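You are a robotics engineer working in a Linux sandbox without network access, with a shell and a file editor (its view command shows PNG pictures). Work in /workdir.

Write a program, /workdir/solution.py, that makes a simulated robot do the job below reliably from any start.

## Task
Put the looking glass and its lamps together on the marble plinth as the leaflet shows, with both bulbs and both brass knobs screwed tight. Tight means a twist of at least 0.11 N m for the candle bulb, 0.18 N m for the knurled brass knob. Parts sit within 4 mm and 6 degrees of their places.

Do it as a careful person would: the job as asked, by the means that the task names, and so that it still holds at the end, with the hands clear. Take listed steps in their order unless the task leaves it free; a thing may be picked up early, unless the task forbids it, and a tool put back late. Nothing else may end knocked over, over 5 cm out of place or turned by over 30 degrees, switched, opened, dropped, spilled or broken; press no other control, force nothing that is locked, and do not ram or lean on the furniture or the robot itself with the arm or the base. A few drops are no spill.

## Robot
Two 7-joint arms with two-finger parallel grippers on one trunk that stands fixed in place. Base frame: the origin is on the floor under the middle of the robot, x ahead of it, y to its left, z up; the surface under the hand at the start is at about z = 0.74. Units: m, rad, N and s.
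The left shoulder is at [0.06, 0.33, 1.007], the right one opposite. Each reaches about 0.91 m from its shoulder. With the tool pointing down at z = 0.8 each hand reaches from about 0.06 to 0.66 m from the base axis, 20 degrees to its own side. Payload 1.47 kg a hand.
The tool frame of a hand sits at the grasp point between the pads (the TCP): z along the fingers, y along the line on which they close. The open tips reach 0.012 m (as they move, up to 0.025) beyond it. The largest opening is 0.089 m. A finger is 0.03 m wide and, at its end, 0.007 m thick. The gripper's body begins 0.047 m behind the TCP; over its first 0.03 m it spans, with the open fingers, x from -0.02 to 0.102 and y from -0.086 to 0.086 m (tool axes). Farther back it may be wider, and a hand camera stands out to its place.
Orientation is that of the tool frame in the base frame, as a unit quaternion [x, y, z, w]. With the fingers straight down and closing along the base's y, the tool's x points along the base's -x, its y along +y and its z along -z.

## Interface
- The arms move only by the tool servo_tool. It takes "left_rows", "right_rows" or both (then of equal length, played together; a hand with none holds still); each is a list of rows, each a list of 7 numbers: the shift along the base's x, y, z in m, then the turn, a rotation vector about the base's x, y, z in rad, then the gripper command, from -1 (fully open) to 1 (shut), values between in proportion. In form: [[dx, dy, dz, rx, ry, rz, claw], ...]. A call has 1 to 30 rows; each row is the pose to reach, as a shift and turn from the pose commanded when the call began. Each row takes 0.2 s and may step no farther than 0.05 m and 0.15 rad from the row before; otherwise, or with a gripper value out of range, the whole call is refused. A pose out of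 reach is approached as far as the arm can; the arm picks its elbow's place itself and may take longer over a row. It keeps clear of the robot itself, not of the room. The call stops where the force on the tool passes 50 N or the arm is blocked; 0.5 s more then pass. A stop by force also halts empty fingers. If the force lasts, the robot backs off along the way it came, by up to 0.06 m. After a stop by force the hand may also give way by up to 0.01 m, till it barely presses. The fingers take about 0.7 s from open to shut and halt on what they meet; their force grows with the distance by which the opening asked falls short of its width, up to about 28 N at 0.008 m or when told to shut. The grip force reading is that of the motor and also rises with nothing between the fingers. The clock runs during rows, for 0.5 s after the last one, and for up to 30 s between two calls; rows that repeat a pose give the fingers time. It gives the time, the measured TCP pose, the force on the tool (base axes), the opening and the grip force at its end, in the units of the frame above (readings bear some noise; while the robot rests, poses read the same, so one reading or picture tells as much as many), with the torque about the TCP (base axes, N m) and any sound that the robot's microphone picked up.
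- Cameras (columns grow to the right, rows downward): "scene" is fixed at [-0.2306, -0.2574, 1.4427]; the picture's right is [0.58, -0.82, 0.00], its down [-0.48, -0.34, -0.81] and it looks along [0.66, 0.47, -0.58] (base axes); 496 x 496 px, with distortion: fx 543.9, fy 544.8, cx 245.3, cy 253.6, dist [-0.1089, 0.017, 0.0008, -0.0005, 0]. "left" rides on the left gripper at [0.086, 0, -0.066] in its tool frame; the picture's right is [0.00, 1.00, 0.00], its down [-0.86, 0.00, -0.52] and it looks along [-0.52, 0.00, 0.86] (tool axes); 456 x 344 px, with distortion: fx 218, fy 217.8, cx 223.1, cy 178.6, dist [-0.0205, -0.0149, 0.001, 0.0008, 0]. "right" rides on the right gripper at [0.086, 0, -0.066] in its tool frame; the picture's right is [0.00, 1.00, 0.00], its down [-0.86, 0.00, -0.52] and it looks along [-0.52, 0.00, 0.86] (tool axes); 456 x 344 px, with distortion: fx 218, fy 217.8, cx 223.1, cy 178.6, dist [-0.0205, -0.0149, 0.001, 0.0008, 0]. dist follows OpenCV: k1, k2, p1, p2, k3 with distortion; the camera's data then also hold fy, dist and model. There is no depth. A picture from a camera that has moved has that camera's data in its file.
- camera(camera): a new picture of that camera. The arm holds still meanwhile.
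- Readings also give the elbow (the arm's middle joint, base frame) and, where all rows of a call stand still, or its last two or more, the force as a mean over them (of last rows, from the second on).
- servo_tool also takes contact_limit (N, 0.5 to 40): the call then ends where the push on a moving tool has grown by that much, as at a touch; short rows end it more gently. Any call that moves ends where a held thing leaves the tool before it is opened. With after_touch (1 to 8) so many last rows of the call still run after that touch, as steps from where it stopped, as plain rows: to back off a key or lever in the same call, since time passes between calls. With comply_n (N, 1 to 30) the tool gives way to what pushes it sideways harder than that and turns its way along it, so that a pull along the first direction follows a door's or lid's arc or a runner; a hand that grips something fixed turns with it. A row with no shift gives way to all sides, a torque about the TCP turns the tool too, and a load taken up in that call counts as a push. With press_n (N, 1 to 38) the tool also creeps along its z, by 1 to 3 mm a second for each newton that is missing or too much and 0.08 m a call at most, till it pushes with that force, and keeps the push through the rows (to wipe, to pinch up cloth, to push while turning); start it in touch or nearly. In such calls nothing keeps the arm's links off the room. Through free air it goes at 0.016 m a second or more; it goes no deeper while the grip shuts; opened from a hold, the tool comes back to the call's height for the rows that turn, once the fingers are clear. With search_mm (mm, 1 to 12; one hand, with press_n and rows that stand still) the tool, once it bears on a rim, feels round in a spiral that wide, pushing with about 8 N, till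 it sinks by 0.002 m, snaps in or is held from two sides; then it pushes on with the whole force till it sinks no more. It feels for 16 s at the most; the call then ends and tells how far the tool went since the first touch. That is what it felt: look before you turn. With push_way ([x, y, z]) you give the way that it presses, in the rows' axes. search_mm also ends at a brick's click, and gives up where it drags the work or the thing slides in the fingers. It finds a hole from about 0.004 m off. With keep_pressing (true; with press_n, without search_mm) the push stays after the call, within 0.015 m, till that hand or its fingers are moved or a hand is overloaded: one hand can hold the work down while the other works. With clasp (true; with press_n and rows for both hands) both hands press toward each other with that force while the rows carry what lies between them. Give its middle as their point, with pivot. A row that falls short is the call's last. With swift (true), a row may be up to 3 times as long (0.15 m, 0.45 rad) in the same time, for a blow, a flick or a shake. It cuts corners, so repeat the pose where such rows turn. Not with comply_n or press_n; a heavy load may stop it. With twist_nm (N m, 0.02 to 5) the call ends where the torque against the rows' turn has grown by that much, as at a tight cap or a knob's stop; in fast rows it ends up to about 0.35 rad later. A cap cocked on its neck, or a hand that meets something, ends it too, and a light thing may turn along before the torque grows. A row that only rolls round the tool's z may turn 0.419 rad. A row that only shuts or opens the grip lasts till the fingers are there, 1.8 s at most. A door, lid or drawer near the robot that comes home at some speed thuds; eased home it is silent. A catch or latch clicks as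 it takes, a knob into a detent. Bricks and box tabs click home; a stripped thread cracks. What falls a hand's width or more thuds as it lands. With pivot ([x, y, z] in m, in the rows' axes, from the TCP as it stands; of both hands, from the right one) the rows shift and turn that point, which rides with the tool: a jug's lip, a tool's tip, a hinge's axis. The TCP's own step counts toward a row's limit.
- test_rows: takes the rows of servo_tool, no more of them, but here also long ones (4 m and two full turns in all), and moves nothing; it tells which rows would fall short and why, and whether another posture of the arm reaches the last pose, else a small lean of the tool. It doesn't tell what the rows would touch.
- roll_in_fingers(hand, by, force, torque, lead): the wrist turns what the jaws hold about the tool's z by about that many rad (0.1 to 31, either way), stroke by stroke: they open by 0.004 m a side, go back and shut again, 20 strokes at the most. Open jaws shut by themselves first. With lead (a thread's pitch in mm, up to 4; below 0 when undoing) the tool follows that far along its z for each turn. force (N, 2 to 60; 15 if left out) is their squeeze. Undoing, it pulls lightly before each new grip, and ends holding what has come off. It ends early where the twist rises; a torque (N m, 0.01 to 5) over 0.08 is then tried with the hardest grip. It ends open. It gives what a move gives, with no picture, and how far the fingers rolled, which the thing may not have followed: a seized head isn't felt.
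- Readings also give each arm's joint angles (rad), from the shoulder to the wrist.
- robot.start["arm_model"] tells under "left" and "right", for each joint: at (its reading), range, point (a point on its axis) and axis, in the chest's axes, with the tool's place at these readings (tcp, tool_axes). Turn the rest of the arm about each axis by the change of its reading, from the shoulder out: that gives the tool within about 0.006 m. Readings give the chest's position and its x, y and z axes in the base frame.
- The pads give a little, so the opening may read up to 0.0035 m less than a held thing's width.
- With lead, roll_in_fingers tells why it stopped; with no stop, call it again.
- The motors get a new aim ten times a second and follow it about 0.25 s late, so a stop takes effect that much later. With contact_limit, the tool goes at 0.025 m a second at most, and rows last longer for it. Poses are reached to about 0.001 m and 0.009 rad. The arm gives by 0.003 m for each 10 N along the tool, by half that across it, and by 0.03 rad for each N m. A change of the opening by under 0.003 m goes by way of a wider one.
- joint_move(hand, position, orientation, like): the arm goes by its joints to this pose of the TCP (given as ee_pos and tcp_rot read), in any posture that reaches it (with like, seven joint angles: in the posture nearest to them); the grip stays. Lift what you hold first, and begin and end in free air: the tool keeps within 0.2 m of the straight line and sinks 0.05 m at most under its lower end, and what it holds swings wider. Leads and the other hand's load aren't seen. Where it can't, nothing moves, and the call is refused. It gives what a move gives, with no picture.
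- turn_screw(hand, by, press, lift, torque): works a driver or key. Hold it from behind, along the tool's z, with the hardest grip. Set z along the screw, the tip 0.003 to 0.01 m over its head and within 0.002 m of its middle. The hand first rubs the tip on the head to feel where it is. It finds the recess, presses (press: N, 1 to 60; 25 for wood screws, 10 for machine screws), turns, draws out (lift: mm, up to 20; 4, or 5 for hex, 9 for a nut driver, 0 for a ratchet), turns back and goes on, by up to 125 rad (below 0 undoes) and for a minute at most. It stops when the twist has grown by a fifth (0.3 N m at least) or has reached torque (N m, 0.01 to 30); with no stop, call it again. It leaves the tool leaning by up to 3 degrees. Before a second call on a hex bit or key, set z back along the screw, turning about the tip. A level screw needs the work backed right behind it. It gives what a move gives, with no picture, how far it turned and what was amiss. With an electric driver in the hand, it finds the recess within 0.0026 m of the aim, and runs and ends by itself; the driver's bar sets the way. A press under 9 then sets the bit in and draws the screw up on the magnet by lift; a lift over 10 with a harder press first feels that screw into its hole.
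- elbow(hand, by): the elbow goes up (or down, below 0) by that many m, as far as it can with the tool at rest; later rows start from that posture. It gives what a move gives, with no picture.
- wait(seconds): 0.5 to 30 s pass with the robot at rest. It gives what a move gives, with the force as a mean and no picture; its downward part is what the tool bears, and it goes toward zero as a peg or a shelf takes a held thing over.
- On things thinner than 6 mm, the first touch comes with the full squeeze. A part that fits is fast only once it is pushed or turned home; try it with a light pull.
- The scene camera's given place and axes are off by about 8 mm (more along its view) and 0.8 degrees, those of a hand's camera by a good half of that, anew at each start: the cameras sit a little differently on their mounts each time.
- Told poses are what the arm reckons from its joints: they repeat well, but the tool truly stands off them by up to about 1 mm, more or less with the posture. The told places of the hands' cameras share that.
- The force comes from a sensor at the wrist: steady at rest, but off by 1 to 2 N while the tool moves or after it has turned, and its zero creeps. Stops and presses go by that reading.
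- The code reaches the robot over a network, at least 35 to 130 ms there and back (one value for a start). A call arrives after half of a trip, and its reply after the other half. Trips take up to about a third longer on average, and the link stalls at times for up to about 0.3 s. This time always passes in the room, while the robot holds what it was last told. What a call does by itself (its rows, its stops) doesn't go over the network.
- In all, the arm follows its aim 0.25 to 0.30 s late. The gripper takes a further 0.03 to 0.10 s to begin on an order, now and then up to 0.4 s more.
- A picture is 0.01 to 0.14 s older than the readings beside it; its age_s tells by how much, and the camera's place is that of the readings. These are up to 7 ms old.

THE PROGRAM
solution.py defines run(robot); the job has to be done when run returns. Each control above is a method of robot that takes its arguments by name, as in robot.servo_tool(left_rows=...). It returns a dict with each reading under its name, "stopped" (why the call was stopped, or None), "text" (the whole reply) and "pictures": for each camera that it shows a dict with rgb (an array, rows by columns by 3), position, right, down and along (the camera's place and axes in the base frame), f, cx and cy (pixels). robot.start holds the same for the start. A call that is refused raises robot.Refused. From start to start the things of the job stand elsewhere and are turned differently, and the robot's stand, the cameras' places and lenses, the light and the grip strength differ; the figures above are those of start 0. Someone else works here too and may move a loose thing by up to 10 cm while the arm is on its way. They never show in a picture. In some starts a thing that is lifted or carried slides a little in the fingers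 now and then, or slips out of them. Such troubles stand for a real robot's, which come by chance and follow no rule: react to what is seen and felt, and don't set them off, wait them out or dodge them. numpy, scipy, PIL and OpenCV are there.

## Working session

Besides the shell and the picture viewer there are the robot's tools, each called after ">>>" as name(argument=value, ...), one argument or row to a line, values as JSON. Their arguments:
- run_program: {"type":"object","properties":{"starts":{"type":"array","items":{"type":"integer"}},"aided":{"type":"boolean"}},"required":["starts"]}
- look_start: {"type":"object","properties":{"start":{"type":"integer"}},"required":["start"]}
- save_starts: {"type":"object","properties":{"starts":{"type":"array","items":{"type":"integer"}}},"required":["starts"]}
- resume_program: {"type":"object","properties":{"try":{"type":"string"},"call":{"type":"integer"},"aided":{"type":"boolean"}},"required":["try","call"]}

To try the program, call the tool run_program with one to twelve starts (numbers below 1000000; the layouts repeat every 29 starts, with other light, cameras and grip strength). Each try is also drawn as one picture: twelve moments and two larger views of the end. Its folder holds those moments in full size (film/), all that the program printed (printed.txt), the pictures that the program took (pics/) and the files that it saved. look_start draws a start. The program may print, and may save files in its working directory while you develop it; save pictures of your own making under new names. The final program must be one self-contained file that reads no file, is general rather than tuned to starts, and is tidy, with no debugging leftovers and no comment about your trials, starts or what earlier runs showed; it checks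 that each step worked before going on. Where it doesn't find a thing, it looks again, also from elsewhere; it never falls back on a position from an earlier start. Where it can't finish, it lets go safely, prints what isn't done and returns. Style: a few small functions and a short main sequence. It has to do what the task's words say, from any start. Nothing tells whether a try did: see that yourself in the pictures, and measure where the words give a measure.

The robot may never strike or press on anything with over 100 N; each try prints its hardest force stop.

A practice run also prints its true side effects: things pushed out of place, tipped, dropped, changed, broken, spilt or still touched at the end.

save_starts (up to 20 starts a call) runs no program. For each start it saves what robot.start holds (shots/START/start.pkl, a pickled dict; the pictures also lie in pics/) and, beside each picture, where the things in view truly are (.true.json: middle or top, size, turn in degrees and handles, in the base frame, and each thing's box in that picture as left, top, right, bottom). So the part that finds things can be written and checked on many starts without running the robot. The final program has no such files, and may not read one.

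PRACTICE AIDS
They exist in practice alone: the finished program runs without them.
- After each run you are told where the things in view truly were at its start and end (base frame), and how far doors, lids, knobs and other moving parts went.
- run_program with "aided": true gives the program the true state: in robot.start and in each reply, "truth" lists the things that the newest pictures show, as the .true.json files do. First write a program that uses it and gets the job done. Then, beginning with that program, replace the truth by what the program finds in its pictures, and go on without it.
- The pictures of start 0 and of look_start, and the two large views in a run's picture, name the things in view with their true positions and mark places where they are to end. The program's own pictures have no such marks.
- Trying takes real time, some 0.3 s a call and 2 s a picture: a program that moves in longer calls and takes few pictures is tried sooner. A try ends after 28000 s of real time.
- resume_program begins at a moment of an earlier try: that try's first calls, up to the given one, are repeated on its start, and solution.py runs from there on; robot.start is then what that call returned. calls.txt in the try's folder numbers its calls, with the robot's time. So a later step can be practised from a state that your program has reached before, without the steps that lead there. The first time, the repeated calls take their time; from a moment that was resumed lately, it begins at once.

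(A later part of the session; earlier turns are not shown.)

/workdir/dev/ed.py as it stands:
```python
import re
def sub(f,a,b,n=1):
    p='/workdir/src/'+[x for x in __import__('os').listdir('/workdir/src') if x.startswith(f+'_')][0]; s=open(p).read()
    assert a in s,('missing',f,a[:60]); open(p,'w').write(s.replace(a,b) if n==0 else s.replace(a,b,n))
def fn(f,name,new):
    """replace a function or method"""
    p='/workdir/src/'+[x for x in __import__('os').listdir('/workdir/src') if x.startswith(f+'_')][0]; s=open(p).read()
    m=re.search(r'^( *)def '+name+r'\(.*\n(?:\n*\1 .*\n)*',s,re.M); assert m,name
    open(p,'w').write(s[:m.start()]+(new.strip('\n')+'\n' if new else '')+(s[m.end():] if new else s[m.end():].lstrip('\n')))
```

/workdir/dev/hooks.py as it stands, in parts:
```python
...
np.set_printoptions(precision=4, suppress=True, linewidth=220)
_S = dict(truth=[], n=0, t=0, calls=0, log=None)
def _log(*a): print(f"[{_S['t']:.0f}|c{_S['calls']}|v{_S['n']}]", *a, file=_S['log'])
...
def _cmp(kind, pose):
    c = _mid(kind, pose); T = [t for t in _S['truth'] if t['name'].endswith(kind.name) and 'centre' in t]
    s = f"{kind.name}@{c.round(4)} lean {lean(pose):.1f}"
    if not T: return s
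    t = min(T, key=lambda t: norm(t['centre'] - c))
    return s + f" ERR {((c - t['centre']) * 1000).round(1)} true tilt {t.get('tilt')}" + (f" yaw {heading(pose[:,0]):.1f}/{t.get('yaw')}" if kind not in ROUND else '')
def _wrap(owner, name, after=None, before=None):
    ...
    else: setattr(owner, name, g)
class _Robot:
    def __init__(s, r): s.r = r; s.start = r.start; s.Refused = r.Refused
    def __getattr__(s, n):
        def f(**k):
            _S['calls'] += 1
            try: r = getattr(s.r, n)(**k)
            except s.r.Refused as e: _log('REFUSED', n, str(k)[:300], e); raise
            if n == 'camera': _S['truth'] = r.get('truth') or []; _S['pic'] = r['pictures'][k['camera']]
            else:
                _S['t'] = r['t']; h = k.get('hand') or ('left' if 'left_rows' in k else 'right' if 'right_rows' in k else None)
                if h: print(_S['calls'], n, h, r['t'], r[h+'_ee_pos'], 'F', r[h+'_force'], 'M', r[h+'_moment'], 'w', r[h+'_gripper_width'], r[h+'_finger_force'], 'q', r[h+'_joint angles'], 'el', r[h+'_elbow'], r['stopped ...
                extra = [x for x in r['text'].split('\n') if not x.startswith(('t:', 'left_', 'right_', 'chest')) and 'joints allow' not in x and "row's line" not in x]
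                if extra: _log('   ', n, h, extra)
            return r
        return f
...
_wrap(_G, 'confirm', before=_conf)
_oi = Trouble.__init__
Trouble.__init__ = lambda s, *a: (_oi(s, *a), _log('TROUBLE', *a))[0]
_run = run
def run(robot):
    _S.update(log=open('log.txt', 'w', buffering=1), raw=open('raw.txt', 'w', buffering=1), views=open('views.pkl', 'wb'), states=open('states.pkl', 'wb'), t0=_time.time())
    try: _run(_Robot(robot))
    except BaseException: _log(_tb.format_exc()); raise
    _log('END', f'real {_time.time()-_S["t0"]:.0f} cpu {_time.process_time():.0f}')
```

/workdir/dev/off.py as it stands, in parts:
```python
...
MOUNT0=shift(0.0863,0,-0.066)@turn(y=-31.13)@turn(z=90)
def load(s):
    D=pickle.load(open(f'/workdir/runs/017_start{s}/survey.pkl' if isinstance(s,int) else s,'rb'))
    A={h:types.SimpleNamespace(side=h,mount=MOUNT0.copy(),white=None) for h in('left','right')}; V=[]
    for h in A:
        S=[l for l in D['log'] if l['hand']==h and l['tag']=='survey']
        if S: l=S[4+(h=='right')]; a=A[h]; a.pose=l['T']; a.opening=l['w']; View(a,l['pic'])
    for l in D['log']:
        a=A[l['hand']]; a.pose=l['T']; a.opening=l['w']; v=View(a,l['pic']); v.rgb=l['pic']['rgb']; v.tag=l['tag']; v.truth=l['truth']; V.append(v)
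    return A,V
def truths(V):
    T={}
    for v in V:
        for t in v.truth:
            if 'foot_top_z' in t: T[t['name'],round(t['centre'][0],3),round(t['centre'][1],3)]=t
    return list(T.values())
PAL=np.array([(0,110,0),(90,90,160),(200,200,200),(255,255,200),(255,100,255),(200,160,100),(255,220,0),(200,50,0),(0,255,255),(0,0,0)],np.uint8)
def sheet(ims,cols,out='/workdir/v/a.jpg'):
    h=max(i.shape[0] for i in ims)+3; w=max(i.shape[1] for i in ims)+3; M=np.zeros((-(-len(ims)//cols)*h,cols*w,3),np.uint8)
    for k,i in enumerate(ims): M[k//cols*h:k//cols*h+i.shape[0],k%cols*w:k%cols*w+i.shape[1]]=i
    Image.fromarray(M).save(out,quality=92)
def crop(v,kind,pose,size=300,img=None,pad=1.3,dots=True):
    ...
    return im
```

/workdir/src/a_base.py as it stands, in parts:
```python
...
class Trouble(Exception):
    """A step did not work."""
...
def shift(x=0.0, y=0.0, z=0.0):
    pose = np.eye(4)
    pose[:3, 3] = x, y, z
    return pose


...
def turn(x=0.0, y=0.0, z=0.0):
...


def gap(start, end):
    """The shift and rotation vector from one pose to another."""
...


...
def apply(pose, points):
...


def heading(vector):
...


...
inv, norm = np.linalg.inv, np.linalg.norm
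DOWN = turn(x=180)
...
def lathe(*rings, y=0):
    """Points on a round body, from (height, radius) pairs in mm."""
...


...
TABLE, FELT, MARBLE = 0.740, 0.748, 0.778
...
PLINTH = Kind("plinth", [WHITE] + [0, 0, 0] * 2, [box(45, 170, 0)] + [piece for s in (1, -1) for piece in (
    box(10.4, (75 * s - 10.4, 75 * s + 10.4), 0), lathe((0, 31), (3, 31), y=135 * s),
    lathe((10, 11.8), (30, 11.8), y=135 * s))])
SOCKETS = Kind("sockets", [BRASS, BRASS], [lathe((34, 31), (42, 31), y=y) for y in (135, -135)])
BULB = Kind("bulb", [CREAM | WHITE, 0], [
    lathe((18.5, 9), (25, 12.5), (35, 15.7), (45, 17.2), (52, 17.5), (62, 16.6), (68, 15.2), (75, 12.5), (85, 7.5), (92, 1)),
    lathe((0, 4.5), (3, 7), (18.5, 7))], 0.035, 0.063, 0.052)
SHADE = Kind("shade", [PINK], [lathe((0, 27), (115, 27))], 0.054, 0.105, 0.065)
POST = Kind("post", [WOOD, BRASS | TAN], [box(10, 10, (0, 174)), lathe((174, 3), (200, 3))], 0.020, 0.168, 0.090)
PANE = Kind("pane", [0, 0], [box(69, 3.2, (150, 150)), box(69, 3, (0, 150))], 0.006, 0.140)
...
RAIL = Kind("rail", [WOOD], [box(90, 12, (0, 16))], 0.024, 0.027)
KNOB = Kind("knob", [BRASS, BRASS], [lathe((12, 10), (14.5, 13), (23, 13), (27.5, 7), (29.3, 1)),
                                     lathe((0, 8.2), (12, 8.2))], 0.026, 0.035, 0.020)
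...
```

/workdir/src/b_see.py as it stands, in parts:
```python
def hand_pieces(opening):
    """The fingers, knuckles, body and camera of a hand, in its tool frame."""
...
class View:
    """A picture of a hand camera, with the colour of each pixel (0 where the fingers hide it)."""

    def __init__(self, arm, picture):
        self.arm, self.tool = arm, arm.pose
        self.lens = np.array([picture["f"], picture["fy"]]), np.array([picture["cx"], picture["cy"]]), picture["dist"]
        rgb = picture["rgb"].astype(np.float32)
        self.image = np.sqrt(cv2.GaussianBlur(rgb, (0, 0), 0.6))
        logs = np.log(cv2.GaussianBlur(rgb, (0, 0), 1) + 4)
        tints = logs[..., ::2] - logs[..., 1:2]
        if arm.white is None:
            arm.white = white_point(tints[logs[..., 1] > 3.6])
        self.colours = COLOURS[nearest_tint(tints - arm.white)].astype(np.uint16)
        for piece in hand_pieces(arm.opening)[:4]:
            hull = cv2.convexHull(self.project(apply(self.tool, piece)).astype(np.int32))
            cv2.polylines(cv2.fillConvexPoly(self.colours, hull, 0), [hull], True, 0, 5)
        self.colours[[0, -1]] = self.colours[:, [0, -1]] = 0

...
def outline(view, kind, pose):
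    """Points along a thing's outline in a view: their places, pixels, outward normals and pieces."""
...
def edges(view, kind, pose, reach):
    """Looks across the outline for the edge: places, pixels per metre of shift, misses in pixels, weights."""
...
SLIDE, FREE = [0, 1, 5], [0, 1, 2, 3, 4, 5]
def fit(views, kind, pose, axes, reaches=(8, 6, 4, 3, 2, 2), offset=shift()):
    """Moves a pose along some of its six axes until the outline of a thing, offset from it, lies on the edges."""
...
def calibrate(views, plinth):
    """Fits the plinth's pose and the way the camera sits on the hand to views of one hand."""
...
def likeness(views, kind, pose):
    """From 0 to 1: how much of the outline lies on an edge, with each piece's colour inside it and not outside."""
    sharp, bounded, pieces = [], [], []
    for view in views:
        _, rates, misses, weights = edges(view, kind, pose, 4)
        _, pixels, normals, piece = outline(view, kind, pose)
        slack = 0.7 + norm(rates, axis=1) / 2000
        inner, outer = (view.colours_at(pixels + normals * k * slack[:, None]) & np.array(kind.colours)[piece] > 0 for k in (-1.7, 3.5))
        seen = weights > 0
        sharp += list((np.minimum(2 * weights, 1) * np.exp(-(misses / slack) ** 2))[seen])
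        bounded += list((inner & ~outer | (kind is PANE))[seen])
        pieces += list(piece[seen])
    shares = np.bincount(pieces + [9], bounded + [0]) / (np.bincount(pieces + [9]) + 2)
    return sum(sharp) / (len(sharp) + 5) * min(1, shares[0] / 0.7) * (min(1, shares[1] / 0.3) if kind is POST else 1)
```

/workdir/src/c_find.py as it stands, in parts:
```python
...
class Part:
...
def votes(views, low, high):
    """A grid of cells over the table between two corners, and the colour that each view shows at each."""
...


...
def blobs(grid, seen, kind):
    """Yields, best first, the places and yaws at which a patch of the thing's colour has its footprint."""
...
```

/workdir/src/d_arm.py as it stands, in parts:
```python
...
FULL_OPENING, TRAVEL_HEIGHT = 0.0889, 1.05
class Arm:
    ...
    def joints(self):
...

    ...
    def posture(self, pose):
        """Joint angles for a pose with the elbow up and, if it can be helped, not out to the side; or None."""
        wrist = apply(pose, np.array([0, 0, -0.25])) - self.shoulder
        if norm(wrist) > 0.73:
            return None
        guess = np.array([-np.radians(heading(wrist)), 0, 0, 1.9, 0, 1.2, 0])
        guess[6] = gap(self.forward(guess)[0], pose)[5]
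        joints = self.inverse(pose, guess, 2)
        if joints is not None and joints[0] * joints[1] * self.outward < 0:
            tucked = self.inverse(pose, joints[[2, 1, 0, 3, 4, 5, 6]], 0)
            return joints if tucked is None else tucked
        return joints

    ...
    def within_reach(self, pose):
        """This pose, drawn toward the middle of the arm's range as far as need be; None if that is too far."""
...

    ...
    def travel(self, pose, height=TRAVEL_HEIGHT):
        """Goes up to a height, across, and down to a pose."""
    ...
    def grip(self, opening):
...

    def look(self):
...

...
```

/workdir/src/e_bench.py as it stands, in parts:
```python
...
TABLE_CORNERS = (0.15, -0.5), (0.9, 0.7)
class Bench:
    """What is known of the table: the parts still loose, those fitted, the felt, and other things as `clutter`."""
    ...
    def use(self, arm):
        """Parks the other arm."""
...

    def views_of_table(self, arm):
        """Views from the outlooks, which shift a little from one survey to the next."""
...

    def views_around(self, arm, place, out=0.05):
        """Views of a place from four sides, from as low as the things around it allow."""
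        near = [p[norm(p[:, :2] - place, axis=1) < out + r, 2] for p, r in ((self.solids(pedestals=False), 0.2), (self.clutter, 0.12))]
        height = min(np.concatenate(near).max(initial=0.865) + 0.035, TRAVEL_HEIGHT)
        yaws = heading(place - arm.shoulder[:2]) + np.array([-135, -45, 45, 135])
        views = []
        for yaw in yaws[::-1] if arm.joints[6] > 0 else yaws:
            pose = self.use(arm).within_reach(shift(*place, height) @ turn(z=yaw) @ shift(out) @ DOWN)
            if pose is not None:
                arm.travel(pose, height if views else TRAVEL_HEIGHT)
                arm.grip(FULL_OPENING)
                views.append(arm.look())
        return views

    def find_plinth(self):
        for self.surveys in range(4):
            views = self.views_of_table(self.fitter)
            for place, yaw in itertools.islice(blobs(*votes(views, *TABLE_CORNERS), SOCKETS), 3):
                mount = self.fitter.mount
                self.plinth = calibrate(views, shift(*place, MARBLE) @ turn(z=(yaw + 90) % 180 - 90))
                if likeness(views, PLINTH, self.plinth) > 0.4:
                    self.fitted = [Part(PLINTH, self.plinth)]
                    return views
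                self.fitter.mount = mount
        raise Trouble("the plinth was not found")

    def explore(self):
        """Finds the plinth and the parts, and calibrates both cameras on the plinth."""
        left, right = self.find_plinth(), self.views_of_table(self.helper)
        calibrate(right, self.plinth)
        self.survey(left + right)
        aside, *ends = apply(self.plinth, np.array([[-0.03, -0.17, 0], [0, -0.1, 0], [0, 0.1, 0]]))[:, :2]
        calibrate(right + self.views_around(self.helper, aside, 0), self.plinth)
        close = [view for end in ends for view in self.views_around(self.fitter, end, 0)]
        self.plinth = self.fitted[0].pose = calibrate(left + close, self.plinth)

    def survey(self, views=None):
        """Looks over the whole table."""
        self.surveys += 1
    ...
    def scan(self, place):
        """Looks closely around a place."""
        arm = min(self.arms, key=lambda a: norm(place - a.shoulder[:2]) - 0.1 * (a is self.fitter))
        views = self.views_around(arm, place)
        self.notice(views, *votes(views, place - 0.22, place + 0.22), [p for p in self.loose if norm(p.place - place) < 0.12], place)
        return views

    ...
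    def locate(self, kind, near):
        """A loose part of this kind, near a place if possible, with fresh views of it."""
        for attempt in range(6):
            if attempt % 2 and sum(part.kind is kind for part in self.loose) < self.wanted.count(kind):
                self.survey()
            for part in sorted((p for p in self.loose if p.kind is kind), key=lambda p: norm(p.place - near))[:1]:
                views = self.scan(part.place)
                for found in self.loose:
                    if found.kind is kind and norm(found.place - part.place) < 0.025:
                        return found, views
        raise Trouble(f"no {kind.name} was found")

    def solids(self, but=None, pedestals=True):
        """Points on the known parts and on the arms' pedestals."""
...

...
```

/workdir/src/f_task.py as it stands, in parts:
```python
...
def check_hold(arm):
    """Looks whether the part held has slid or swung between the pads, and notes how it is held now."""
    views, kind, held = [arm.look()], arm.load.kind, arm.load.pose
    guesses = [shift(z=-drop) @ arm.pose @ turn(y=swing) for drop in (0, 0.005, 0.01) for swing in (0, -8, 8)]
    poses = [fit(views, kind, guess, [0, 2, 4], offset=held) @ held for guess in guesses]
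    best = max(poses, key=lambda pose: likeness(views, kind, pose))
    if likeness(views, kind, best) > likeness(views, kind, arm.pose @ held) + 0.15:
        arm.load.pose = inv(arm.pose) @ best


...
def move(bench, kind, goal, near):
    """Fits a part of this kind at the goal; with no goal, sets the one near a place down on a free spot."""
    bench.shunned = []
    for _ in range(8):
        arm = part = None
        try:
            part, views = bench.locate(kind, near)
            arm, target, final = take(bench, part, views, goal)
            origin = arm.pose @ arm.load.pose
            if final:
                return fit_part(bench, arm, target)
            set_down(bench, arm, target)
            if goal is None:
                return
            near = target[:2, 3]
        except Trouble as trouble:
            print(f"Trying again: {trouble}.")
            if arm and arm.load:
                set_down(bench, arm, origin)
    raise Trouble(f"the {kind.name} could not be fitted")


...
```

```bash
cd /workdir; grep -v "  found" runs/021_start0/log.txt | cut -c1-220 | head -90
```

```text
[31|c21|v6] calib left [0.4644 0.212  0.778 ] 0.04 like 0.77
[53|c40|v12] calib right [0.4753 0.2111 0.778 ] 0.03 like 0.71
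[53|c40|v12] SURVEY
[89|c53|v16] calib right [0.4649 0.2187 0.778 ] -0.03 like 0.75
[133|c82|v24] calib left [0.4649 0.2182 0.778 ] -0.03 like 0.74
[133|c82|v24] == MOVE bulb [0.4649 0.0832 0.791 ] real 158 cpu 21
[150|c95|v28]   plan left pick yaw 180 tilt 0 c 0.8 -> [0.4649 0.0832 0.791 ] lean 0 FINAL
[177|c105|v30]   approach  bulb@[0.5474 0.1784 0.794 ] lean 0.0 ERR [1.4 0.4 0. ] true tilt 0 like [0.67, 0.34]
[189|c111|v31]   hold  bulb@[0.4652 0.083  0.8723] lean 0.1 ERR [-1.8  0.   0.3] true tilt 0 w 0.0338
[194|c113|v31]   lower -> 13.5 [-0.5, 0.5, -0.4]
[196|c116|v32]   hold  bulb@[0.465  0.0828 0.858 ] lean 0.1 ERR [-2.  -0.2  0. ] true tilt 0 w 0.0338
[199|c118|v32]   lower -> 15.4 [0.1, -0.4, 0.1]
[201|c121|v33]   hold  bulb@[0.467  0.0829 0.8594] lean 0.1 ERR [-2.  -0.1  0.4] true tilt 0 w 0.0338
[205|c123|v33]   lower -> 14.1 [-0.8, -0.7, -0.2]
[207|c126|v34]   hold  bulb@[0.4658 0.0843 0.8585] lean 0.1 ERR [-1.2  0.3 -0.5] true tilt 0 w 0.0338
[212|c128|v34]   lower -> 7.9 [0.2, 0.1, 0.1]
[275|c129|v34]     roll_in_fingers left ['fingers rolled: 17.994', 'strokes: 7']
[288|c130|v34]     roll_in_fingers left ['fingers rolled: 0.541', 'strokes: 2', 'stopped: the twist at the wrist rose to the torque asked for']
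[289|c131|v34]   screw -> 18.535 dz -7.7
[294|c136|v36]   confirm 0.54 [0.9 2.  0.4] goal bulb@[0.4649 0.0832 0.837 ] lean 0.0 ERR [-1.1 -0.8  0. ] true tilt 0
[294|c136|v36] == MOVE bulb [0.465  0.3532 0.791 ] real 428 cpu 33
[294|c136|v36] SURVEY
[381|c190|v52]   plan left pick yaw -120 tilt 0 c 0.2 -> [0.465  0.3532 0.791 ] lean 0 FINAL
[399|c196|v53] TROUBLE the bulb is not where it was seen
[422|c211|v57]   plan left pick yaw 45 tilt 0 c 0.3 -> [0.465  0.3532 0.791 ] lean 0 FINAL
[447|c223|v59]   approach  bulb@[ 0.2683 -0.1839  0.786 ] lean 0.0 ERR [-0.7 -0.9  0. ] true tilt 0 like [0.84, 0.65]
[458|c229|v60]   hold  bulb@[0.4654 0.353  0.8735] lean 0.1 ERR [-1.6  0.   0.5] true tilt 0 w 0.0338
[463|c231|v60]   lower -> 13.2 [-0.4, 0.0, 0.3]
[465|c234|v61]   hold  bulb@[0.465  0.3527 0.8573] lean 0.1 ERR [-1.   0.7  0.3] true tilt 0 w 0.0338
[468|c236|v61]   lower -> 17.1 [-0.3, 0.1, 0.6]
[470|c239|v62]   hold  bulb@[0.4667 0.3529 0.8608] lean 0.1 ERR [-1.3 -0.1 -0.2] true tilt 0 w 0.0338
[474|c241|v62]   lower -> 15.3 [-0.7, 0.0, 0.1]
[476|c244|v63]   hold  bulb@[0.4655 0.3543 0.8592] lean 0.1 ERR [-1.5  0.3  0.2] true tilt 0 w 0.0338
[479|c246|v63]   lower -> 14.0 [-0.5, -0.7, -0.1]
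[482|c249|v64]   hold  bulb@[0.4641 0.3541 0.8578] lean 0.1 ERR [-0.9  0.1 -0.2] true tilt 0 w 0.0338
[486|c251|v64]   lower -> 8.2 [0.6, -0.6, -0.6]
[551|c252|v64]     roll_in_fingers left ['fingers rolled: 17.994', 'strokes: 7']
[573|c253|v64]     roll_in_fingers left ['fingers rolled: 0.541', 'strokes: 2', 'stopped: the twist at the wrist rose to the torque asked for']
[574|c254|v64]   screw -> 18.535 dz -8.4
[578|c259|v66]   confirm 0.15 [-0.6 -1.8  0.3] goal bulb@[0.465  0.3532 0.837 ] lean 0.0 ERR [0.  1.2 0. ] true tilt 0
[578|c259|v66] == MOVE shade [0.4649 0.0832 0.781 ] real 910 cpu 65
[600|c274|v70]   plan left pick yaw -150 tilt 0 c 0.2 -> [0.4649 0.0832 0.781 ] lean 0 FINAL
[620|c285|v72]   approach  shade@[0.4129 0.0002 0.8055] lean 0.0 ERR [-0.1  0.2  0.5] true tilt 0 like [0.45, 0.57]
[630|c291|v73]   hold  shade@[0.4646 0.0829 0.9657] lean 0.0 ERR [-0.4 -0.1 -0.3] true tilt 0 w 0.054
[642|c294|v73]   lower -> 0.1 [0.4, -0.4, 0.3]
[649|c302|v75]   confirm 0.73 [ 0.3 -0.1  0.6] goal shade@[0.4649 0.0832 0.8385] lean 0.0 ERR [-0.1  0.2  0.5] true tilt 0
[649|c302|v75] == MOVE shade [0.465  0.3532 0.781 ] real 1015 cpu 73
[669|c317|v79]   plan left pick yaw 180 tilt 0 c 0.2 -> [0.465  0.3532 0.781 ] lean 0 FINAL
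[690|c328|v81]   approach  shade@[0.3258 0.1232 0.8055] lean 0.0 ERR [-0.2  0.2  0.5] true tilt 0 like [0.31, 0.51]
[700|c334|v82]   hold  shade@[0.4649 0.3534 0.9656] lean 0.1 ERR [-0.1 -0.6 -0.4] true tilt 0 w 0.054
[713|c337|v82]   lower -> -0.1 [0.3, 0.5, 0.5]
[720|c345|v84]   confirm 0.76 [ 0.2 -0.2  0.5] goal shade@[0.465  0.3532 0.8385] lean 0.0 ERR [0.  0.2 0.5] true tilt 0
[720|c345|v84] == MOVE post [0.4649 0.1432 0.756 ] real 1119 cpu 82
[740|c360|v88]   plan left pick yaw 180 tilt 30 c 0.5 -> [0.3   0.09  0.748] lean 0 
[771|c370|v90] TROUBLE the post is not where it was seen
[791|c385|v94]   plan left pick yaw -0 tilt 15 c 0.5 -> [0.3   0.09  0.748] lean 0 
[820|c396|v96]   approach  post@[0.3743 0.4982 0.7571] lean 90.1 ERR [-0.7  0.2 -0.9] true tilt 90 yaw 91.6/-90.0 like [0.73, 0.5]
[826|c400|v96] REFUSED joint_move {'hand': 'left', 'position': [0.2783509288850649, 0.08956225044536865, 1.05], 'like': [0.0, 1.6242469197903309, 2.218480756702191, 2.8996430652109786, -2.183875160582698, 2.9386647785468
[826|c400|v96] TROUBLE joint_move was refused: it found no way there; nothing moved
[832|c405|v97]   hold  post@[0.3744 0.4981 0.7869] lean 90.3 ERR [-0.6  1.1 -1.1] true tilt 90 yaw 179.8/-90.0 w 0.0202
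[837|c407|v97]   lower -> 0.1 [-0.3, -0.1, 1.0]
[863|c426|v101]   plan left pick yaw -0 tilt 15 c 0.5 -> [0.3   0.09  0.748] lean 0 
[890|c437|v103]   approach  post@[0.3747 0.4977 0.7572] lean 90.3 ERR [-0.3  0.7 -0.8] true tilt 90 yaw 94.9/-90.0 like [0.65, 0.46]
[896|c441|v103] REFUSED joint_move {'hand': 'left', 'position': [0.2808976070560373, 0.07944631469990968, 1.05], 'like': [0.0, 0.9045529824090568, 1.9360226310192028, 2.325849883961844, -1.3300008906087473, 2.60741591907
[896|c441|v103] TROUBLE joint_move was refused: it found no way there; nothing moved
[903|c446|v104]   hold  post@[0.375  0.4973 0.787 ] lean 90.3 ERR [ 0.  -0.7 -1. ] true tilt 90 yaw 176.9/-90.0 w 0.0202
[908|c448|v104]   lower -> -0.1 [0.4, -0.1, -0.4]
[934|c467|v108]   plan left pick yaw -0 tilt 15 c 0.5 -> [0.31  0.46  0.748] lean 0 
[960|c478|v110]   approach  post@[0.3743 0.4982 0.7575] lean 90.0 ERR [-0.7  0.2 -0.5] true tilt 90 yaw 90.2/-90.0 like [0.67, 0.48]
[972|c485|v111]   hold SLID [  -9.4    0.   -15.2   -0.  -116.8    0. ] post@[0.3054 0.4623 0.8723] lean 6.9 ERR [-3.6  2.3 -5.7] true tilt 0 yaw -29.9/-120.0 w 0.0202
[978|c487|v111]   lower -> -6.3 [0.2, 0.3, 0.6]
[985|c492|v111]     servo_tool left ['heard: thud']
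[1003|c507|v115] SURVEY
[1084|c559|v131]   plan left pick yaw 0 tilt 15 c 0.4 -> [0.29  0.55  0.748] lean 0 
[1116|c570|v133]   approach  post@[0.3743 0.5678 0.7574] lean 90.0 ERR [-0.7 -0.2 -0.6] true tilt 90 yaw 90.2/-90.0 like [0.65, 0.5]
[1127|c577|v134]   hold  post@[0.2897 0.55   0.8779] lean 0.0 ERR [ 0.7  0.  -0.1] true tilt 0 yaw -75.1/-165.0 w 0.0202
[1132|c579|v134]   lower -> -0.3 [0.3, 0.2, 0.9]
[1136|c583|v134]     servo_tool left ['the left wrist leant on something, up to 23 N', 'stops so far: 1', 'stopped in row 3 (left hand): the arm was blocked (hand on something outside); the commanded pose is now the meas
[1136|c583|v134] TROUBLE stopped in row 3 (left hand): the arm was blocked (hand on something outside); the commanded pose is now the measured one
[1138|c584|v134]     servo_tool left ['the left wrist leant on something, up to 15 N', 'stops so far: 2', 'stopped in row 3 (left hand): the arm was blocked; the commanded pose is now the measured one']
[1138|c584|v134] TROUBLE stopped in row 3 (left hand): the arm was blocked; the commanded pose is now the measured one
[1139|c585|v134]     servo_tool left ['the left wrist leant on something, up to 13 N', 'stops so far: 3', 'stopped in row 3 (left hand): the arm was blocked; the commanded pose is now the measured one']
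[1139|c585|v134] TROUBLE stopped in row 3 (left hand): the arm was blocked; the commanded pose is now the measured one
[1141|c586|v134]     servo_tool left ['the left wrist leant on something, up to 26 N', 'stops so far: 4', 'stopped in row 7 (left hand): the arm was blocked; the commanded pose is now the measured one']
[1141|c586|v134] TROUBLE stopped in row 7 (left hand): the arm was blocked; the commanded pose is now the measured one
[1141|c586|v134] TROUBLE the post could not be fitted
[1142|c587|v134]     servo_tool left ['the left wrist leant on something, up to 19 N', 'stops so far: 4']
[1144|c588|v134]     joint_move left ['the left wrist leant on something, up to 12 N', 'stops so far: 4']
[1146|c589|v134]     joint_move left ['stops so far: 4']
[1146|c589|v134] END real 1743 cpu 163
```

```bash
cd /workdir && grep -v "  found" runs/021_start1/log.txt | cut -c1-200 | head -45; grep -v "found.*\(post\|rail\|pane\|shade\)" runs/021_start6/log.txt | cut -c1-160 | head -16; tail -qn1 runs/021*/log.txt
```

```text
[28|c22|v6] calib left [0.5172 0.1089 0.778 ] -0.15 like 0.69
[49|c41|v12] calib right [0.5156 0.1156 0.778 ] -0.10 like 0.68
[49|c41|v12] SURVEY
[85|c54|v16] calib right [0.5157 0.1185 0.778 ] -0.09 like 0.71
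[126|c83|v24] calib left [0.5151 0.1172 0.778 ] -0.13 like 0.71
[126|c83|v24] == MOVE bulb [ 0.5148 -0.0178  0.791 ] real 157 cpu 21
[145|c97|v28]   plan left pick yaw 30 tilt 0 c 0.7 -> [ 0.5148 -0.0178  0.791 ] lean 0 FINAL
[170|c108|v30]   approach  bulb@[ 0.41   -0.0692  0.794 ] lean 0.0 ERR [-1.  -1.2  0. ] true tilt 0 like [0.8, 0.63]
[178|c114|v31]   hold  bulb@[ 0.5148 -0.0171  0.8733] lean 0.3 ERR [-0.2 -2.1  0.3] true tilt 0 w 0.0339
[183|c116|v31]   lower -> 7.7 [0.1, -0.2, 0.3]
[247|c117|v31]     roll_in_fingers left ['fingers rolled: 17.994', 'strokes: 7']
[261|c118|v31]     roll_in_fingers left ['fingers rolled: 0.524', 'strokes: 2', 'stopped: the twist at the wrist rose to the torque asked for']
[262|c119|v31]   screw -> 18.518 dz -6.4
[266|c124|v33]   confirm 0.62 [-0.3  1.6  0.4] goal bulb@[ 0.5148 -0.0178  0.837 ] lean 0.0 ERR [-0.2 -1.8  0. ] true tilt 0
[266|c124|v33] == MOVE bulb [0.5154 0.2521 0.791 ] real 377 cpu 34
[287|c139|v37]   plan right pick yaw -105 tilt 0 c 0.9 -> [0.35  0.22  0.748] lean 0 
[309|c150|v39]   approach  bulb@[ 0.6076 -0.2359  0.794 ] lean 0.0 ERR [0.6 1.1 0. ] true tilt 0 like [0.73, 0.76]
[319|c156|v40]   hold  bulb@[0.3506 0.2196 0.8236] lean 0.1 ERR [-0.4  0.6  0.6] true tilt 0 w 0.0339
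[325|c158|v40]   lower -> 0.1 [0.1, 0.3, 0.4]
[353|c178|v44]   plan left pick yaw 75 tilt 0 c 0.1 -> [0.5154 0.2521 0.791 ] lean 0 FINAL
[375|c189|v46]   approach  bulb@[0.3508 0.2184 0.794 ] lean 0.0 ERR [ 0.8 -1.6  0. ] true tilt 0 like [0.42, 0.31]
[384|c195|v47]   hold SLID [-4.6  0.   7.2  0.  24.6 -0. ] bulb@[0.5097 0.251  0.8662] lean 1.4 ERR [-6.3 -3.  -7.8] true tilt 0 w 0.0339
[389|c197|v47]   lower -> 9.9 [0.1, 0.0, 0.1]
[410|c198|v47]     roll_in_fingers left ['heard: thud, thud, thud, thud', 'fingers rolled: 3.142', 'strokes: 2', 'stopped: the grip shut on nothing']
[412|c199|v47]     roll_in_fingers left ['fingers rolled: 0.0', 'strokes: 0', 'stopped: the jaws are shut, and hold nothing']
[414|c200|v47]     roll_in_fingers left ['fingers rolled: 0.0', 'strokes: 0', 'stopped: the jaws are shut, and hold nothing']
[416|c201|v47]     roll_in_fingers left ['fingers rolled: 0.0', 'strokes: 0', 'stopped: the jaws are shut, and hold nothing']
[418|c202|v47]     roll_in_fingers left ['fingers rolled: 0.0', 'strokes: 0', 'stopped: the jaws are shut, and hold nothing']
[420|c203|v47]     roll_in_fingers left ['fingers rolled: 0.0', 'strokes: 0', 'stopped: the jaws are shut, and hold nothing']
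[422|c204|v47]     roll_in_fingers left ['fingers rolled: 0.0', 'strokes: 0', 'stopped: the jaws are shut, and hold nothing']
[424|c205|v47]     roll_in_fingers left ['fingers rolled: 0.0', 'strokes: 0', 'stopped: the jaws are shut, and hold nothing']
[426|c206|v47]     roll_in_fingers left ['fingers rolled: 0.0', 'strokes: 0', 'stopped: the jaws are shut, and hold nothing']
[428|c207|v47]     roll_in_fingers left ['fingers rolled: 0.0', 'strokes: 0', 'stopped: the jaws are shut, and hold nothing']
[431|c208|v47]     roll_in_fingers left ['fingers rolled: 0.0', 'strokes: 0', 'stopped: the jaws are shut, and hold nothing']
[433|c209|v47]     roll_in_fingers left ['fingers rolled: 0.0', 'strokes: 0', 'stopped: the jaws are shut, and hold nothing']
[435|c210|v47]     roll_in_fingers left ['fingers rolled: 0.0', 'strokes: 0', 'stopped: the jaws are shut, and hold nothing']
[437|c211|v47]     roll_in_fingers left ['fingers rolled: 0.0', 'strokes: 0', 'stopped: the jaws are shut, and hold nothing']
[439|c212|v47]     roll_in_fingers left ['fingers rolled: 0.0', 'strokes: 0', 'stopped: the jaws are shut, and hold nothing']
[441|c213|v47]     roll_in_fingers left ['fingers rolled: 0.0', 'strokes: 0', 'stopped: the jaws are shut, and hold nothing']
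[443|c214|v47]     roll_in_fingers left ['fingers rolled: 0.0', 'strokes: 0', 'stopped: the jaws are shut, and hold nothing']
[445|c215|v47]     roll_in_fingers left ['fingers rolled: 0.0', 'strokes: 0', 'stopped: the jaws are shut, and hold nothing']
[447|c216|v47]     roll_in_fingers left ['fingers rolled: 0.0', 'strokes: 0', 'stopped: the jaws are shut, and hold nothing']
[450|c217|v47]     roll_in_fingers left ['fingers rolled: 0.0', 'strokes: 0', 'stopped: the jaws are shut, and hold nothing']
[452|c218|v47]     roll_in_fingers left ['fingers rolled: 0.0', 'strokes: 0', 'stopped: the jaws are shut, and hold nothing']
[454|c219|v47]     roll_in_fingers left ['fingers rolled: 0.0', 'strokes: 0', 'stopped: the jaws are shut, and hold nothing']
[29|c22|v6] calib left [0.4773 0.2232 0.778 ] 0.05 like 0.74
[51|c41|v12] calib right [0.4747 0.2185 0.778 ] 0.22 like 0.78
[51|c41|v12] SURVEY
[51|c41|v12]   found 0.70 bulb@[ 0.4739 -0.0266  0.794 ] lean 0.0 ERR [9.9 0.4 0. ] true tilt 0
[51|c41|v12]   found 0.62 bulb@[ 0.3301 -0.1967  0.7541] lean 74.1 ERR [10.1  1.3 -1.9] true tilt 78
[51|c41|v12]   found 0.50 knob@[0.4578 0.434  0.7627] lean 0.0 ERR [11.8  5.   0.7] true tilt 0
[51|c41|v12]   found 0.44 knob@[0.6371 0.2174 0.7527] lean 108.8 ERR [13.1  4.4 -2.3] true tilt 111
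[88|c54|v16] calib right [0.4695 0.2239 0.778 ] 0.21 like 0.57
[132|c83|v24] calib left [0.4739 0.2266 0.778 ] -0.16 like 0.36
[132|c83|v24] == MOVE bulb [0.4735 0.0916 0.791 ] real 158 cpu 22
[153|c97|v28] SURVEY
[207|c136|v40]   found 0.60 bulb@[ 0.3276 -0.193   0.7578] lean 74.9 ERR [7.6 5.  1.8] true tilt 78
[207|c136|v40]   found 0.50 bulb@[ 0.4727 -0.0221  0.794 ] lean 0.0 ERR [8.7 4.9 0. ] true tilt 0
[207|c136|v40]   found 0.54 knob@[0.6349 0.2184 0.7557] lean 106.1 ERR [10.9  5.4  0.7] true tilt 111
[207|c136|v40]   found 0.43 knob@[0.4563 0.4355 0.7627] lean 0.0 ERR [10.3  6.5  0.7] true tilt 0
[271|c164|v48] SURVEY
[1146|c589|v134] END real 1743 cpu 163
[1587|c947|v263] END real 2412 cpu 355
[2884|c1669|v504] END real 3734 cpu 698
```

```bash
cd /workdir && cat >> dev/off.py <<'E'
KIND={k.name:k for k in (PLINTH,BULB,SHADE,POST,PANE,RAIL,KNOB)}
def mid(kind,pose):
    P=np.vstack(kind.pieces); return apply(pose,(P.min(0)+P.max(0))/2)
def stream(f):
    f=open(f,'rb')
    while True:
        try: yield pickle.load(f)
        except (EOFError,pickle.UnpicklingError): return
class Run:
    def __init__(s,r,st):
        s.dir=f'/workdir/runs/{r:03d}_start{st}'; s.L=list(stream(s.dir+'/views.pkl')); s.c={}
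        s.A={h:types.SimpleNamespace(side=h,mount=[l for l in s.L if l['hand']==h][-1]['mount'],white=[l for l in s.L if l['hand']==h][-1]['white']) for h in {l['hand'] for l in s.L}}
    def __getitem__(s,i):
        if isinstance(i,slice): return [s[j] for j in range(*i.indices(len(s.L)))]
        if i not in s.c:
            l=s.L[i]; a=s.A[l['hand']]; a.pose=l['T']; a.opening=l['w']; pic=dict(l['pic'],rgb=cv2.imdecode(l['pic']['png'],1)); v=View(a,pic); v.rgb=pic['rgb']; v.tag=l['tag']; v.truth=l['truth']; v.n=i; v.w=l['w']
            v.load=l['load'] and Part(KIND[l['load'][0]],l['load'][1]); s.c[i]=v
        return s.c[i]
    def state(s,n):
        S=[x for x in stream(s.dir+'/states.pkl') if x['n']<=n][-1]; return S
    def bench(s,n,st=0):
        S=s.state(n); b=Bench(types.SimpleNamespace(start=pickle.load(open(f'/workdir/shots/{st}/start.pkl','rb'))))
        b.felt,b.clutter,b.plinth=S['felt'],S['clutter'],S['plinth']; b.loose=[Part(KIND[k],p,sc) for k,p,sc in S['loose']]; b.fitted=[Part(KIND[k],p) for k,p in S['fitted']]
        for p in b.fitted[1:]: b.wanted.remove(p.kind)
        return b
def true_of(v,kind,pose):
    T=[t for t in v.truth if t['name'].endswith(kind.name) and 'centre' in t]; c=mid(kind,pose)
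    return min(T,key=lambda t:norm(t['centre']-c)) if T else None
def full(v,parts=(),k=1,labels=False):
    im=PAL[np.where(v.colours>0,np.log2(np.maximum(v.colours,1)),9).astype(int)] if labels else ((v.rgb/255.)**.7*255).astype(np.uint8)
    im=cv2.resize(im,None,fx=k,fy=k,interpolation=cv2.INTER_CUBIC)
    for p in parts:
        for q in outline(v,p.kind,p.pose)[1][::2]: cv2.circle(im,tuple((((q+.5)*k-.5)*16).astype(int)),10,(0,255,255),-1,cv2.LINE_AA,4)
    cv2.putText(im,str(getattr(v,'n','')),(3,12),0,.45,(255,255,0)); return im
E
cd dev && cat > t13.py <<'E'
from off import *
R=Run(21,0); ims=[]
for n in (28,29,52,88):
    b=R.bench(n); ims.append(full(R[n],b.loose,.85))
for n in (30,110): v=R[n]; ims.append(full(v,[Part(v.load.kind,v.tool@v.load.pose)],.85))
ims.append(full(R[89],R.bench(89).loose,.85))
R=Run(21,1); v=R[46]; ims.append(full(v,[Part(v.load.kind,v.tool@v.load.pose)],.85))
sheet(ims,4)
E
python t13.py
```

```text
(no output)
```

View /workdir/v/a.jpg

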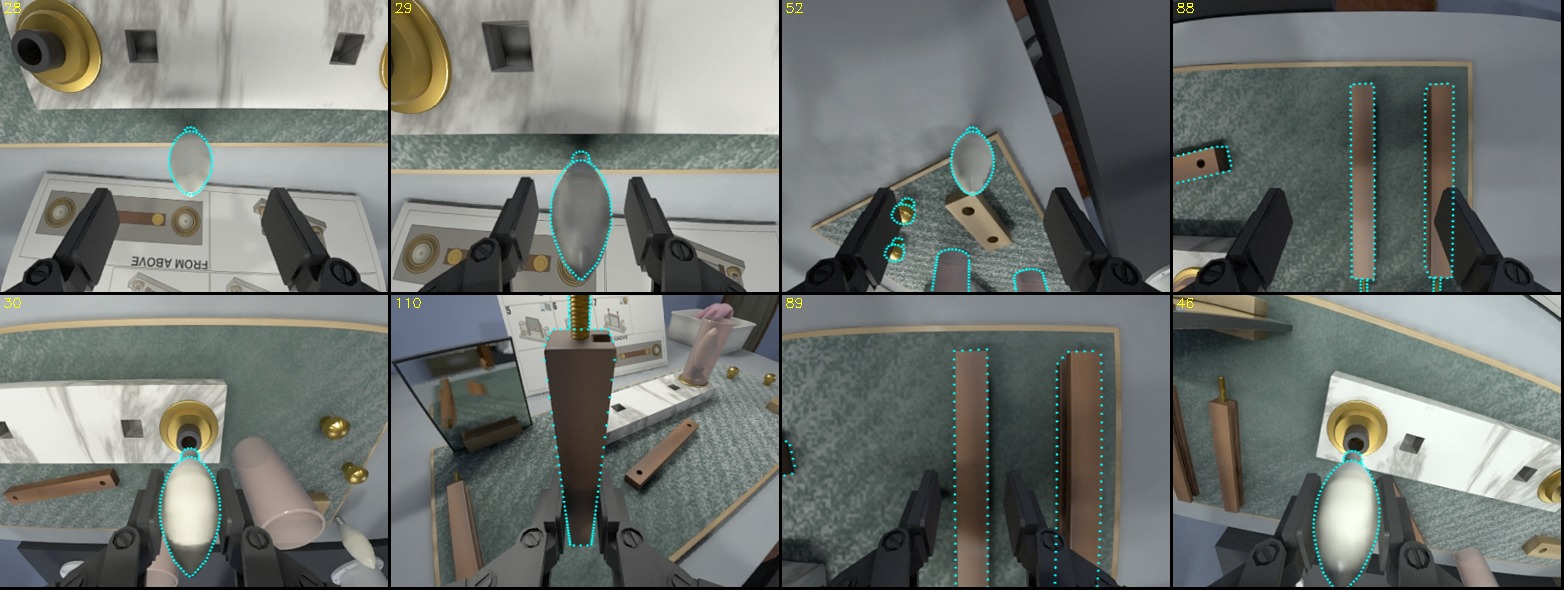

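```bash
cd /workdir/dev && cat > t14.py <<'E'
from off import *
rows=[];ims=[]
for r,st,ns in ((21,0,(28,29,52,57,58)),(21,1,(28,29,37,38,44,45))):
    R=Run(r,st)
    for n in ns:
        v=R[n]; t=true_of(v,BULB,shift(*v.tool[:2,3],.748)); P=shift(*t['centre'][:2],t['foot_top_z'][0])
        pts,rates,m,w=edges(v,BULB,P,4); k=w>.3; near=v.tool[2,3]<.83
        rows+=[(near,h,mm) for h,mm in zip((pts[k,2]-P[2,3])*1000,m[k]/norm(rates[k],axis=1)*1000)]
        if near: ims.append(crop(v,BULB,P,390,pad=1.1)[:,50:-50])
rows=np.array(rows)
for near in (0,1):
    print([(lo,round(float(np.median(x)),1),len(x)) for lo in range(0,96,6) for x in [rows[(rows[:,0]==near)&(rows[:,1]>=lo)&(rows[:,1]<lo+6),2]] if len(x)])
sheet(ims,5)
E
python t14.py
```

```text
[(0, -0.8, 52), (24, -1.2, 78), (30, -1.0, 50), (36, -0.8, 22), (42, -0.3, 45), (48, -0.2, 49), (54, -0.2, 33), (60, -0.2, 43), (66, 0.3, 47), (72, 0.5, 50), (78, 1.0, 35), (84, 1.0, 76), (90, 1.3, 10)]
[(0, -1.1, 77), (6, -0.0, 11), (18, -1.1, 37), (24, -1.3, 35), (30, -1.2, 43), (36, -0.9, 29), (42, -0.3, 47), (48, -0.3, 53), (54, -0.2, 37), (60, 0.2, 52), (66, 0.0, 65), (72, 0.2, 55), (78, 0.5, 55), (84, 0.6, 70), (90, 0.5, 20)]
```

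View /workdir/v/a.jpg

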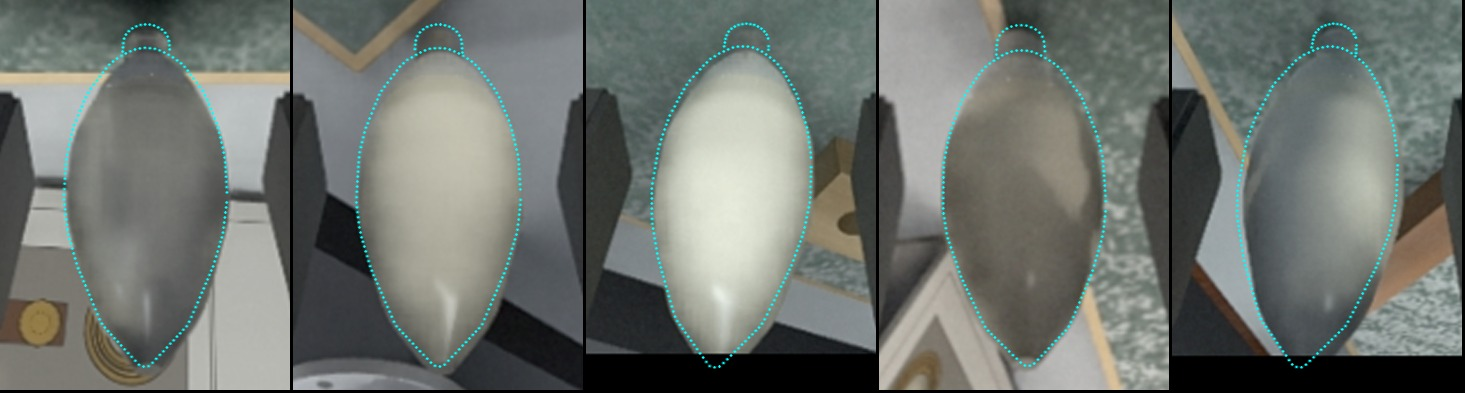

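```bash
cd /workdir/dev && python - <<'E'
from ed import *
sub('a','''lathe((18.5, 9), (25, 12.5), (35, 15.7), (45, 17.2), (52, 17.5), (62, 16.6), (68, 15.2), (75, 12.5), (85, 7.5), (92, 1)),
    lathe((0, 4.5), (3, 7), (18.5, 7))]''','''lathe((18.5, 7.8), (25, 11.1), (35, 14.7), (45, 16.9), (52, 17.3), (62, 16.6), (68, 15.3), (75, 12.9), (85, 8.3), (92, 2.4)),
    lathe((0, 3.5), (3, 6.3), (18.5, 6.7))]''')
sub('b','''    shares = np.bincount(pieces + [9], bounded + [0]) / (np.bincount(pieces + [9]) + 2)
    return sum(sharp) / (len(sharp) + 5) * min(1, shares[0] / 0.7) * (min(1, shares[1] / 0.3) if kind is POST else 1)''','''    shares = (np.bincount(pieces + [9], bounded + [0]) + 0.6) / (np.bincount(pieces + [9]) + 2)
    return sum(sharp) / (len(sharp) + 5) * min(1, 0.3 + shares[0]) * (min(1, shares[1] / 0.3) if kind is POST else 1)''')
sub('b','for piece in hand_pieces(arm.opening)[:4]:','for piece in [] if arm.load else hand_pieces(arm.opening)[:4]:')
sub('b','(0 where the fingers hide it)','(0 where empty fingers hide it)')
fn('e','views_around','''
    def views_around(self, arm, place, height=TRAVEL_HEIGHT, out=0.0):
        """Views of a place from four sides."""
        yaws = heading(place - arm.shoulder[:2]) + np.array([-135, -45, 45, 135])
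        views = []
        for yaw in yaws[::-1] if arm.joints[6] > 0 else yaws:
            pose = self.use(arm).within_reach(shift(*place, height) @ turn(z=yaw) @ shift(out) @ DOWN)
            if pose is not None:
                arm.travel(pose, height if views else TRAVEL_HEIGHT)
                arm.grip(FULL_OPENING)
                views.append(arm.look())
        return views

    def close_views(self, arm, place, out):
        """Views around a place from as low as the things near it allow."""
        near = [p[norm(p[:, :2] - place, axis=1) < out + r, 2] for p, r in ((self.solids(pedestals=False), 0.2), (self.clutter, 0.12))]
        return self.views_around(arm, place, min(np.concatenate(near).max(initial=0.865) + 0.035, TRAVEL_HEIGHT), out)
''')
fn('e','find_plinth','''
    def find_plinth(self):
        """Finds the plinth by its two brass discs, and gives the views that show it."""
        for self.surveys in range(3):
            views, mount = self.views_of_table(self.fitter), self.fitter.mount
            for place, yaw in itertools.islice(blobs(*votes(views, *TABLE_CORNERS), SOCKETS), 2):
                around = self.views_around(self.fitter, place)
                pose = fit(around, PLINTH, shift(*place, MARBLE) @ turn(z=(yaw + 90) % 180 - 90), SLIDE, (16, 12, 12, 10))
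                self.plinth = calibrate(views + around, pose)
                if likeness(around, PLINTH, self.plinth) > 0.55:
                    return views + around
                self.fitter.mount = mount
        raise Trouble("the plinth was not found")
''')
fn('e','explore','''
    def explore(self):
        """Finds the plinth and the parts, and calibrates both cameras on the plinth."""
        left = self.find_plinth()
        aside, *ends = apply(self.plinth, np.array([[-0.03, -0.12, 0], [0, -0.1, 0], [0, 0.1, 0]]))[:, :2]
        right = self.views_of_table(self.helper) + self.views_around(self.helper, aside)
        calibrate(right, self.plinth)
        self.fitted = [Part(PLINTH, self.plinth)]
        self.survey(left + right)
        close = [view for end in ends for view in self.close_views(self.fitter, end, 0)]
        self.plinth = calibrate(left + close, self.plinth)
''')
sub('e','views = self.views_around(arm, place)\n        self.notice','views = self.close_views(arm, place, 0.05)\n        self.notice')
sub('d','''        if norm(wrist) > 0.73:''','''        if norm(wrist) > 0.73 or wrist[0] < 0.13 or norm(wrist[:2]) < 0.23 or wrist[1] * self.outward > 0.31:''')
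sub('d','return joints if tucked is None else tucked','return joints if tucked is None or abs(tucked[2]) > 1.2 else tucked')
sub('f','''        turned += max(0.5, float(re.search(r"fingers rolled: (\\S+)", arm.reply["text"])[1]))
        tight = "torque asked for" in (stopped or "")
''','''        turned += max(1, float(re.search(r"fingers rolled: (\\S+)", arm.reply["text"])[1]))
        tight = "torque asked for" in (stopped or "")
        if stopped and not tight:
            raise Trouble(stopped)
''')
sub('f','''        arm = part = None
        try:
            part, views = bench.locate(kind, near)
''','''        arm, (part, views) = None, bench.locate(kind, near)
        try:
''')
sub('f','arm.pose @ held) + 0.15:','arm.pose @ held) + 9.15:')
sub('e','for attempt in range(6):','for attempt in range(5):')
E
sed -i 's/a.opening=l\[.w.\]; pic=dict/a.opening=l["w"]; a.load=l["load"]; pic=dict/; s/SimpleNamespace(side=h,mount=MOUNT0.copy(),white=None)/SimpleNamespace(side=h,mount=MOUNT0.copy(),white=None,load=None)/' off.py
python - <<'E'
s=open('/workdir/dev/hooks.py').read()
s=s.replace("            _S['calls'] += 1\n","            _S['calls'] += 1\n            if _time.time() - _S['t0'] > _S['cap'] or _S['troubles'] > 9: raise _Cut()\n")
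s=s.replace("calls=0,","calls=0, troubles=0, cap=3900,")
s=s.replace("class _Robot:","class _Cut(Exception): pass\nclass _Robot:")
s=s.replace("_log('TROUBLE', *a))[0]","_log('TROUBLE', *a), _S.update(troubles=_S['troubles'] + 1))[0]")
s=s.replace("    except BaseException:","    except _Cut: _log('CUT')\n    except BaseException:")
s=s.replace("    try: _run(","    _sys.stdout = _S['log']\n    try: _run(")
s=s.replace("_oi = Trouble","_wrap(_G, 'take', lambda r, *a: (r[0].look(), _log('  gripped', _cmp(r[0].load.kind, r[0].pose @ r[0].load.pose), r[0].opening)))\n_oi = Trouble")
open('/workdir/dev/hooks.py','w').write(s)
E
python t14.py; cat > t15.py <<'E'
from off import *
# calibration from 4 high views is not in the old data: use close ones (harder)
for s in range(0,12):
    A,V=load(s); T=truths(V); b=[t for t in T if 'board' in t['name']][0]['centre']
    L=[v for v in V if v.tag=='survey' and v.arm.side=='left']; C=[v for v in V if v.tag=='plinth' and v.arm.side=='left']
    xy,yaw=next(blobs(*votes(L,*TABLE_CORNERS),SOCKETS)); p0=fit(C,PLINTH,shift(*xy,MARBLE),SLIDE,(16,12,12,10)); p=calibrate(L+C,p0)
    print(s,*[((q-b[:2]-[.06,0])*1000).round(1) for q in (xy,p0[:2,3],p[:2,3])],round(likeness(C,PLINTH,p),2),(gap(MOUNT0,A['left'].mount)*1000).round(1))
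E
python t15.py
```

```text
[(0, -0.2, 53), (18, 0.2, 2), (24, 0.0, 63), (30, -0.1, 54), (36, -0.2, 21), (42, -0.0, 56), (48, -0.0, 49), (54, -0.1, 33), (60, -0.2, 40), (66, 0.2, 50), (72, 0.2, 47), (78, 0.6, 36), (84, 0.2, 72), (90, 0.2, 26)]
[(0, -0.7, 69), (6, 0.1, 18), (18, -0.1, 39), (24, -0.2, 42), (30, -0.2, 37), (36, -0.2, 30), (42, 0.0, 54), (48, -0.2, 52), (54, -0.1, 37), (60, 0.2, 50), (66, -0.0, 67), (72, -0.1, 56), (78, 0.0, 63), (84, -0.0, 82), (90, 0.4, 34)]
0 [-3. -4.] [-0.3 -0. ] [-0.1  0.2] 0.71 [-1.2  0.2 -0.8 -0.1 -3.8  2.7]
1 [-5. -6.] [-0.5 -1.6] [ 0.1 -0.9] 0.73 [-5.5  8.1  6.   8.   9.8 -9.8]
2 [  1. -12.] [-0.4 -2.3] [-0.   0.2] 0.74 [-0.1 -4.9  0.5  3.6 -7.4 -2.7]
3 [ 3. -2.] [-0.2  0.5] [-0.   0.7] 0.71 [-0.5  0.9 -1.7 10.7 -6.2  0.5]
4 [ -5. -12.] [-0.7 -2.2] [0.3 0.2] 0.76 [ 5.7 -4.8 -8.6  4.7 -3.4 -3. ]
5 [ 1. -2.] [-0.7  0.3] [-0.6  0.8] 0.69 [ 3.4 -0.5 -6.6 -0.5 -6.7 -2.6]
6 [-9.  2.] [-1.   0.2] [-0.2  0.2] 0.69 [ 5.4  3.7 -3.7 -5.4  2.2  1. ]
7 [-9. -6.] [-0.7 -0. ] [-0.   0.4] 0.78 [  5.5  -1.8 -10.4   6.8   3.8  -6.5]
8 [ 1. -6.] [-1.1 -3.2] [0.1 0.1] 0.74 [-5.3  1.9  2.6 -6.2 -5.7 -3.8]
9 [-9. -4.] [0.2 0.1] [ 0.8 -0.1] 0.76 [ 4.   0.5 -0.8  1.8 -1.   1.4]
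10 [-3. -6.] [-0.3 -0.4] [0.1 0.1] 0.74 [ 4.2 -0.5 -3.5 -1.6  3.2  6. ]
11 [ 1. -2.] [0.5 0.9] [0.5 0.4] 0.73 [-4.3 -1.4  5.  -3.4 -3.4 -5.7]
```

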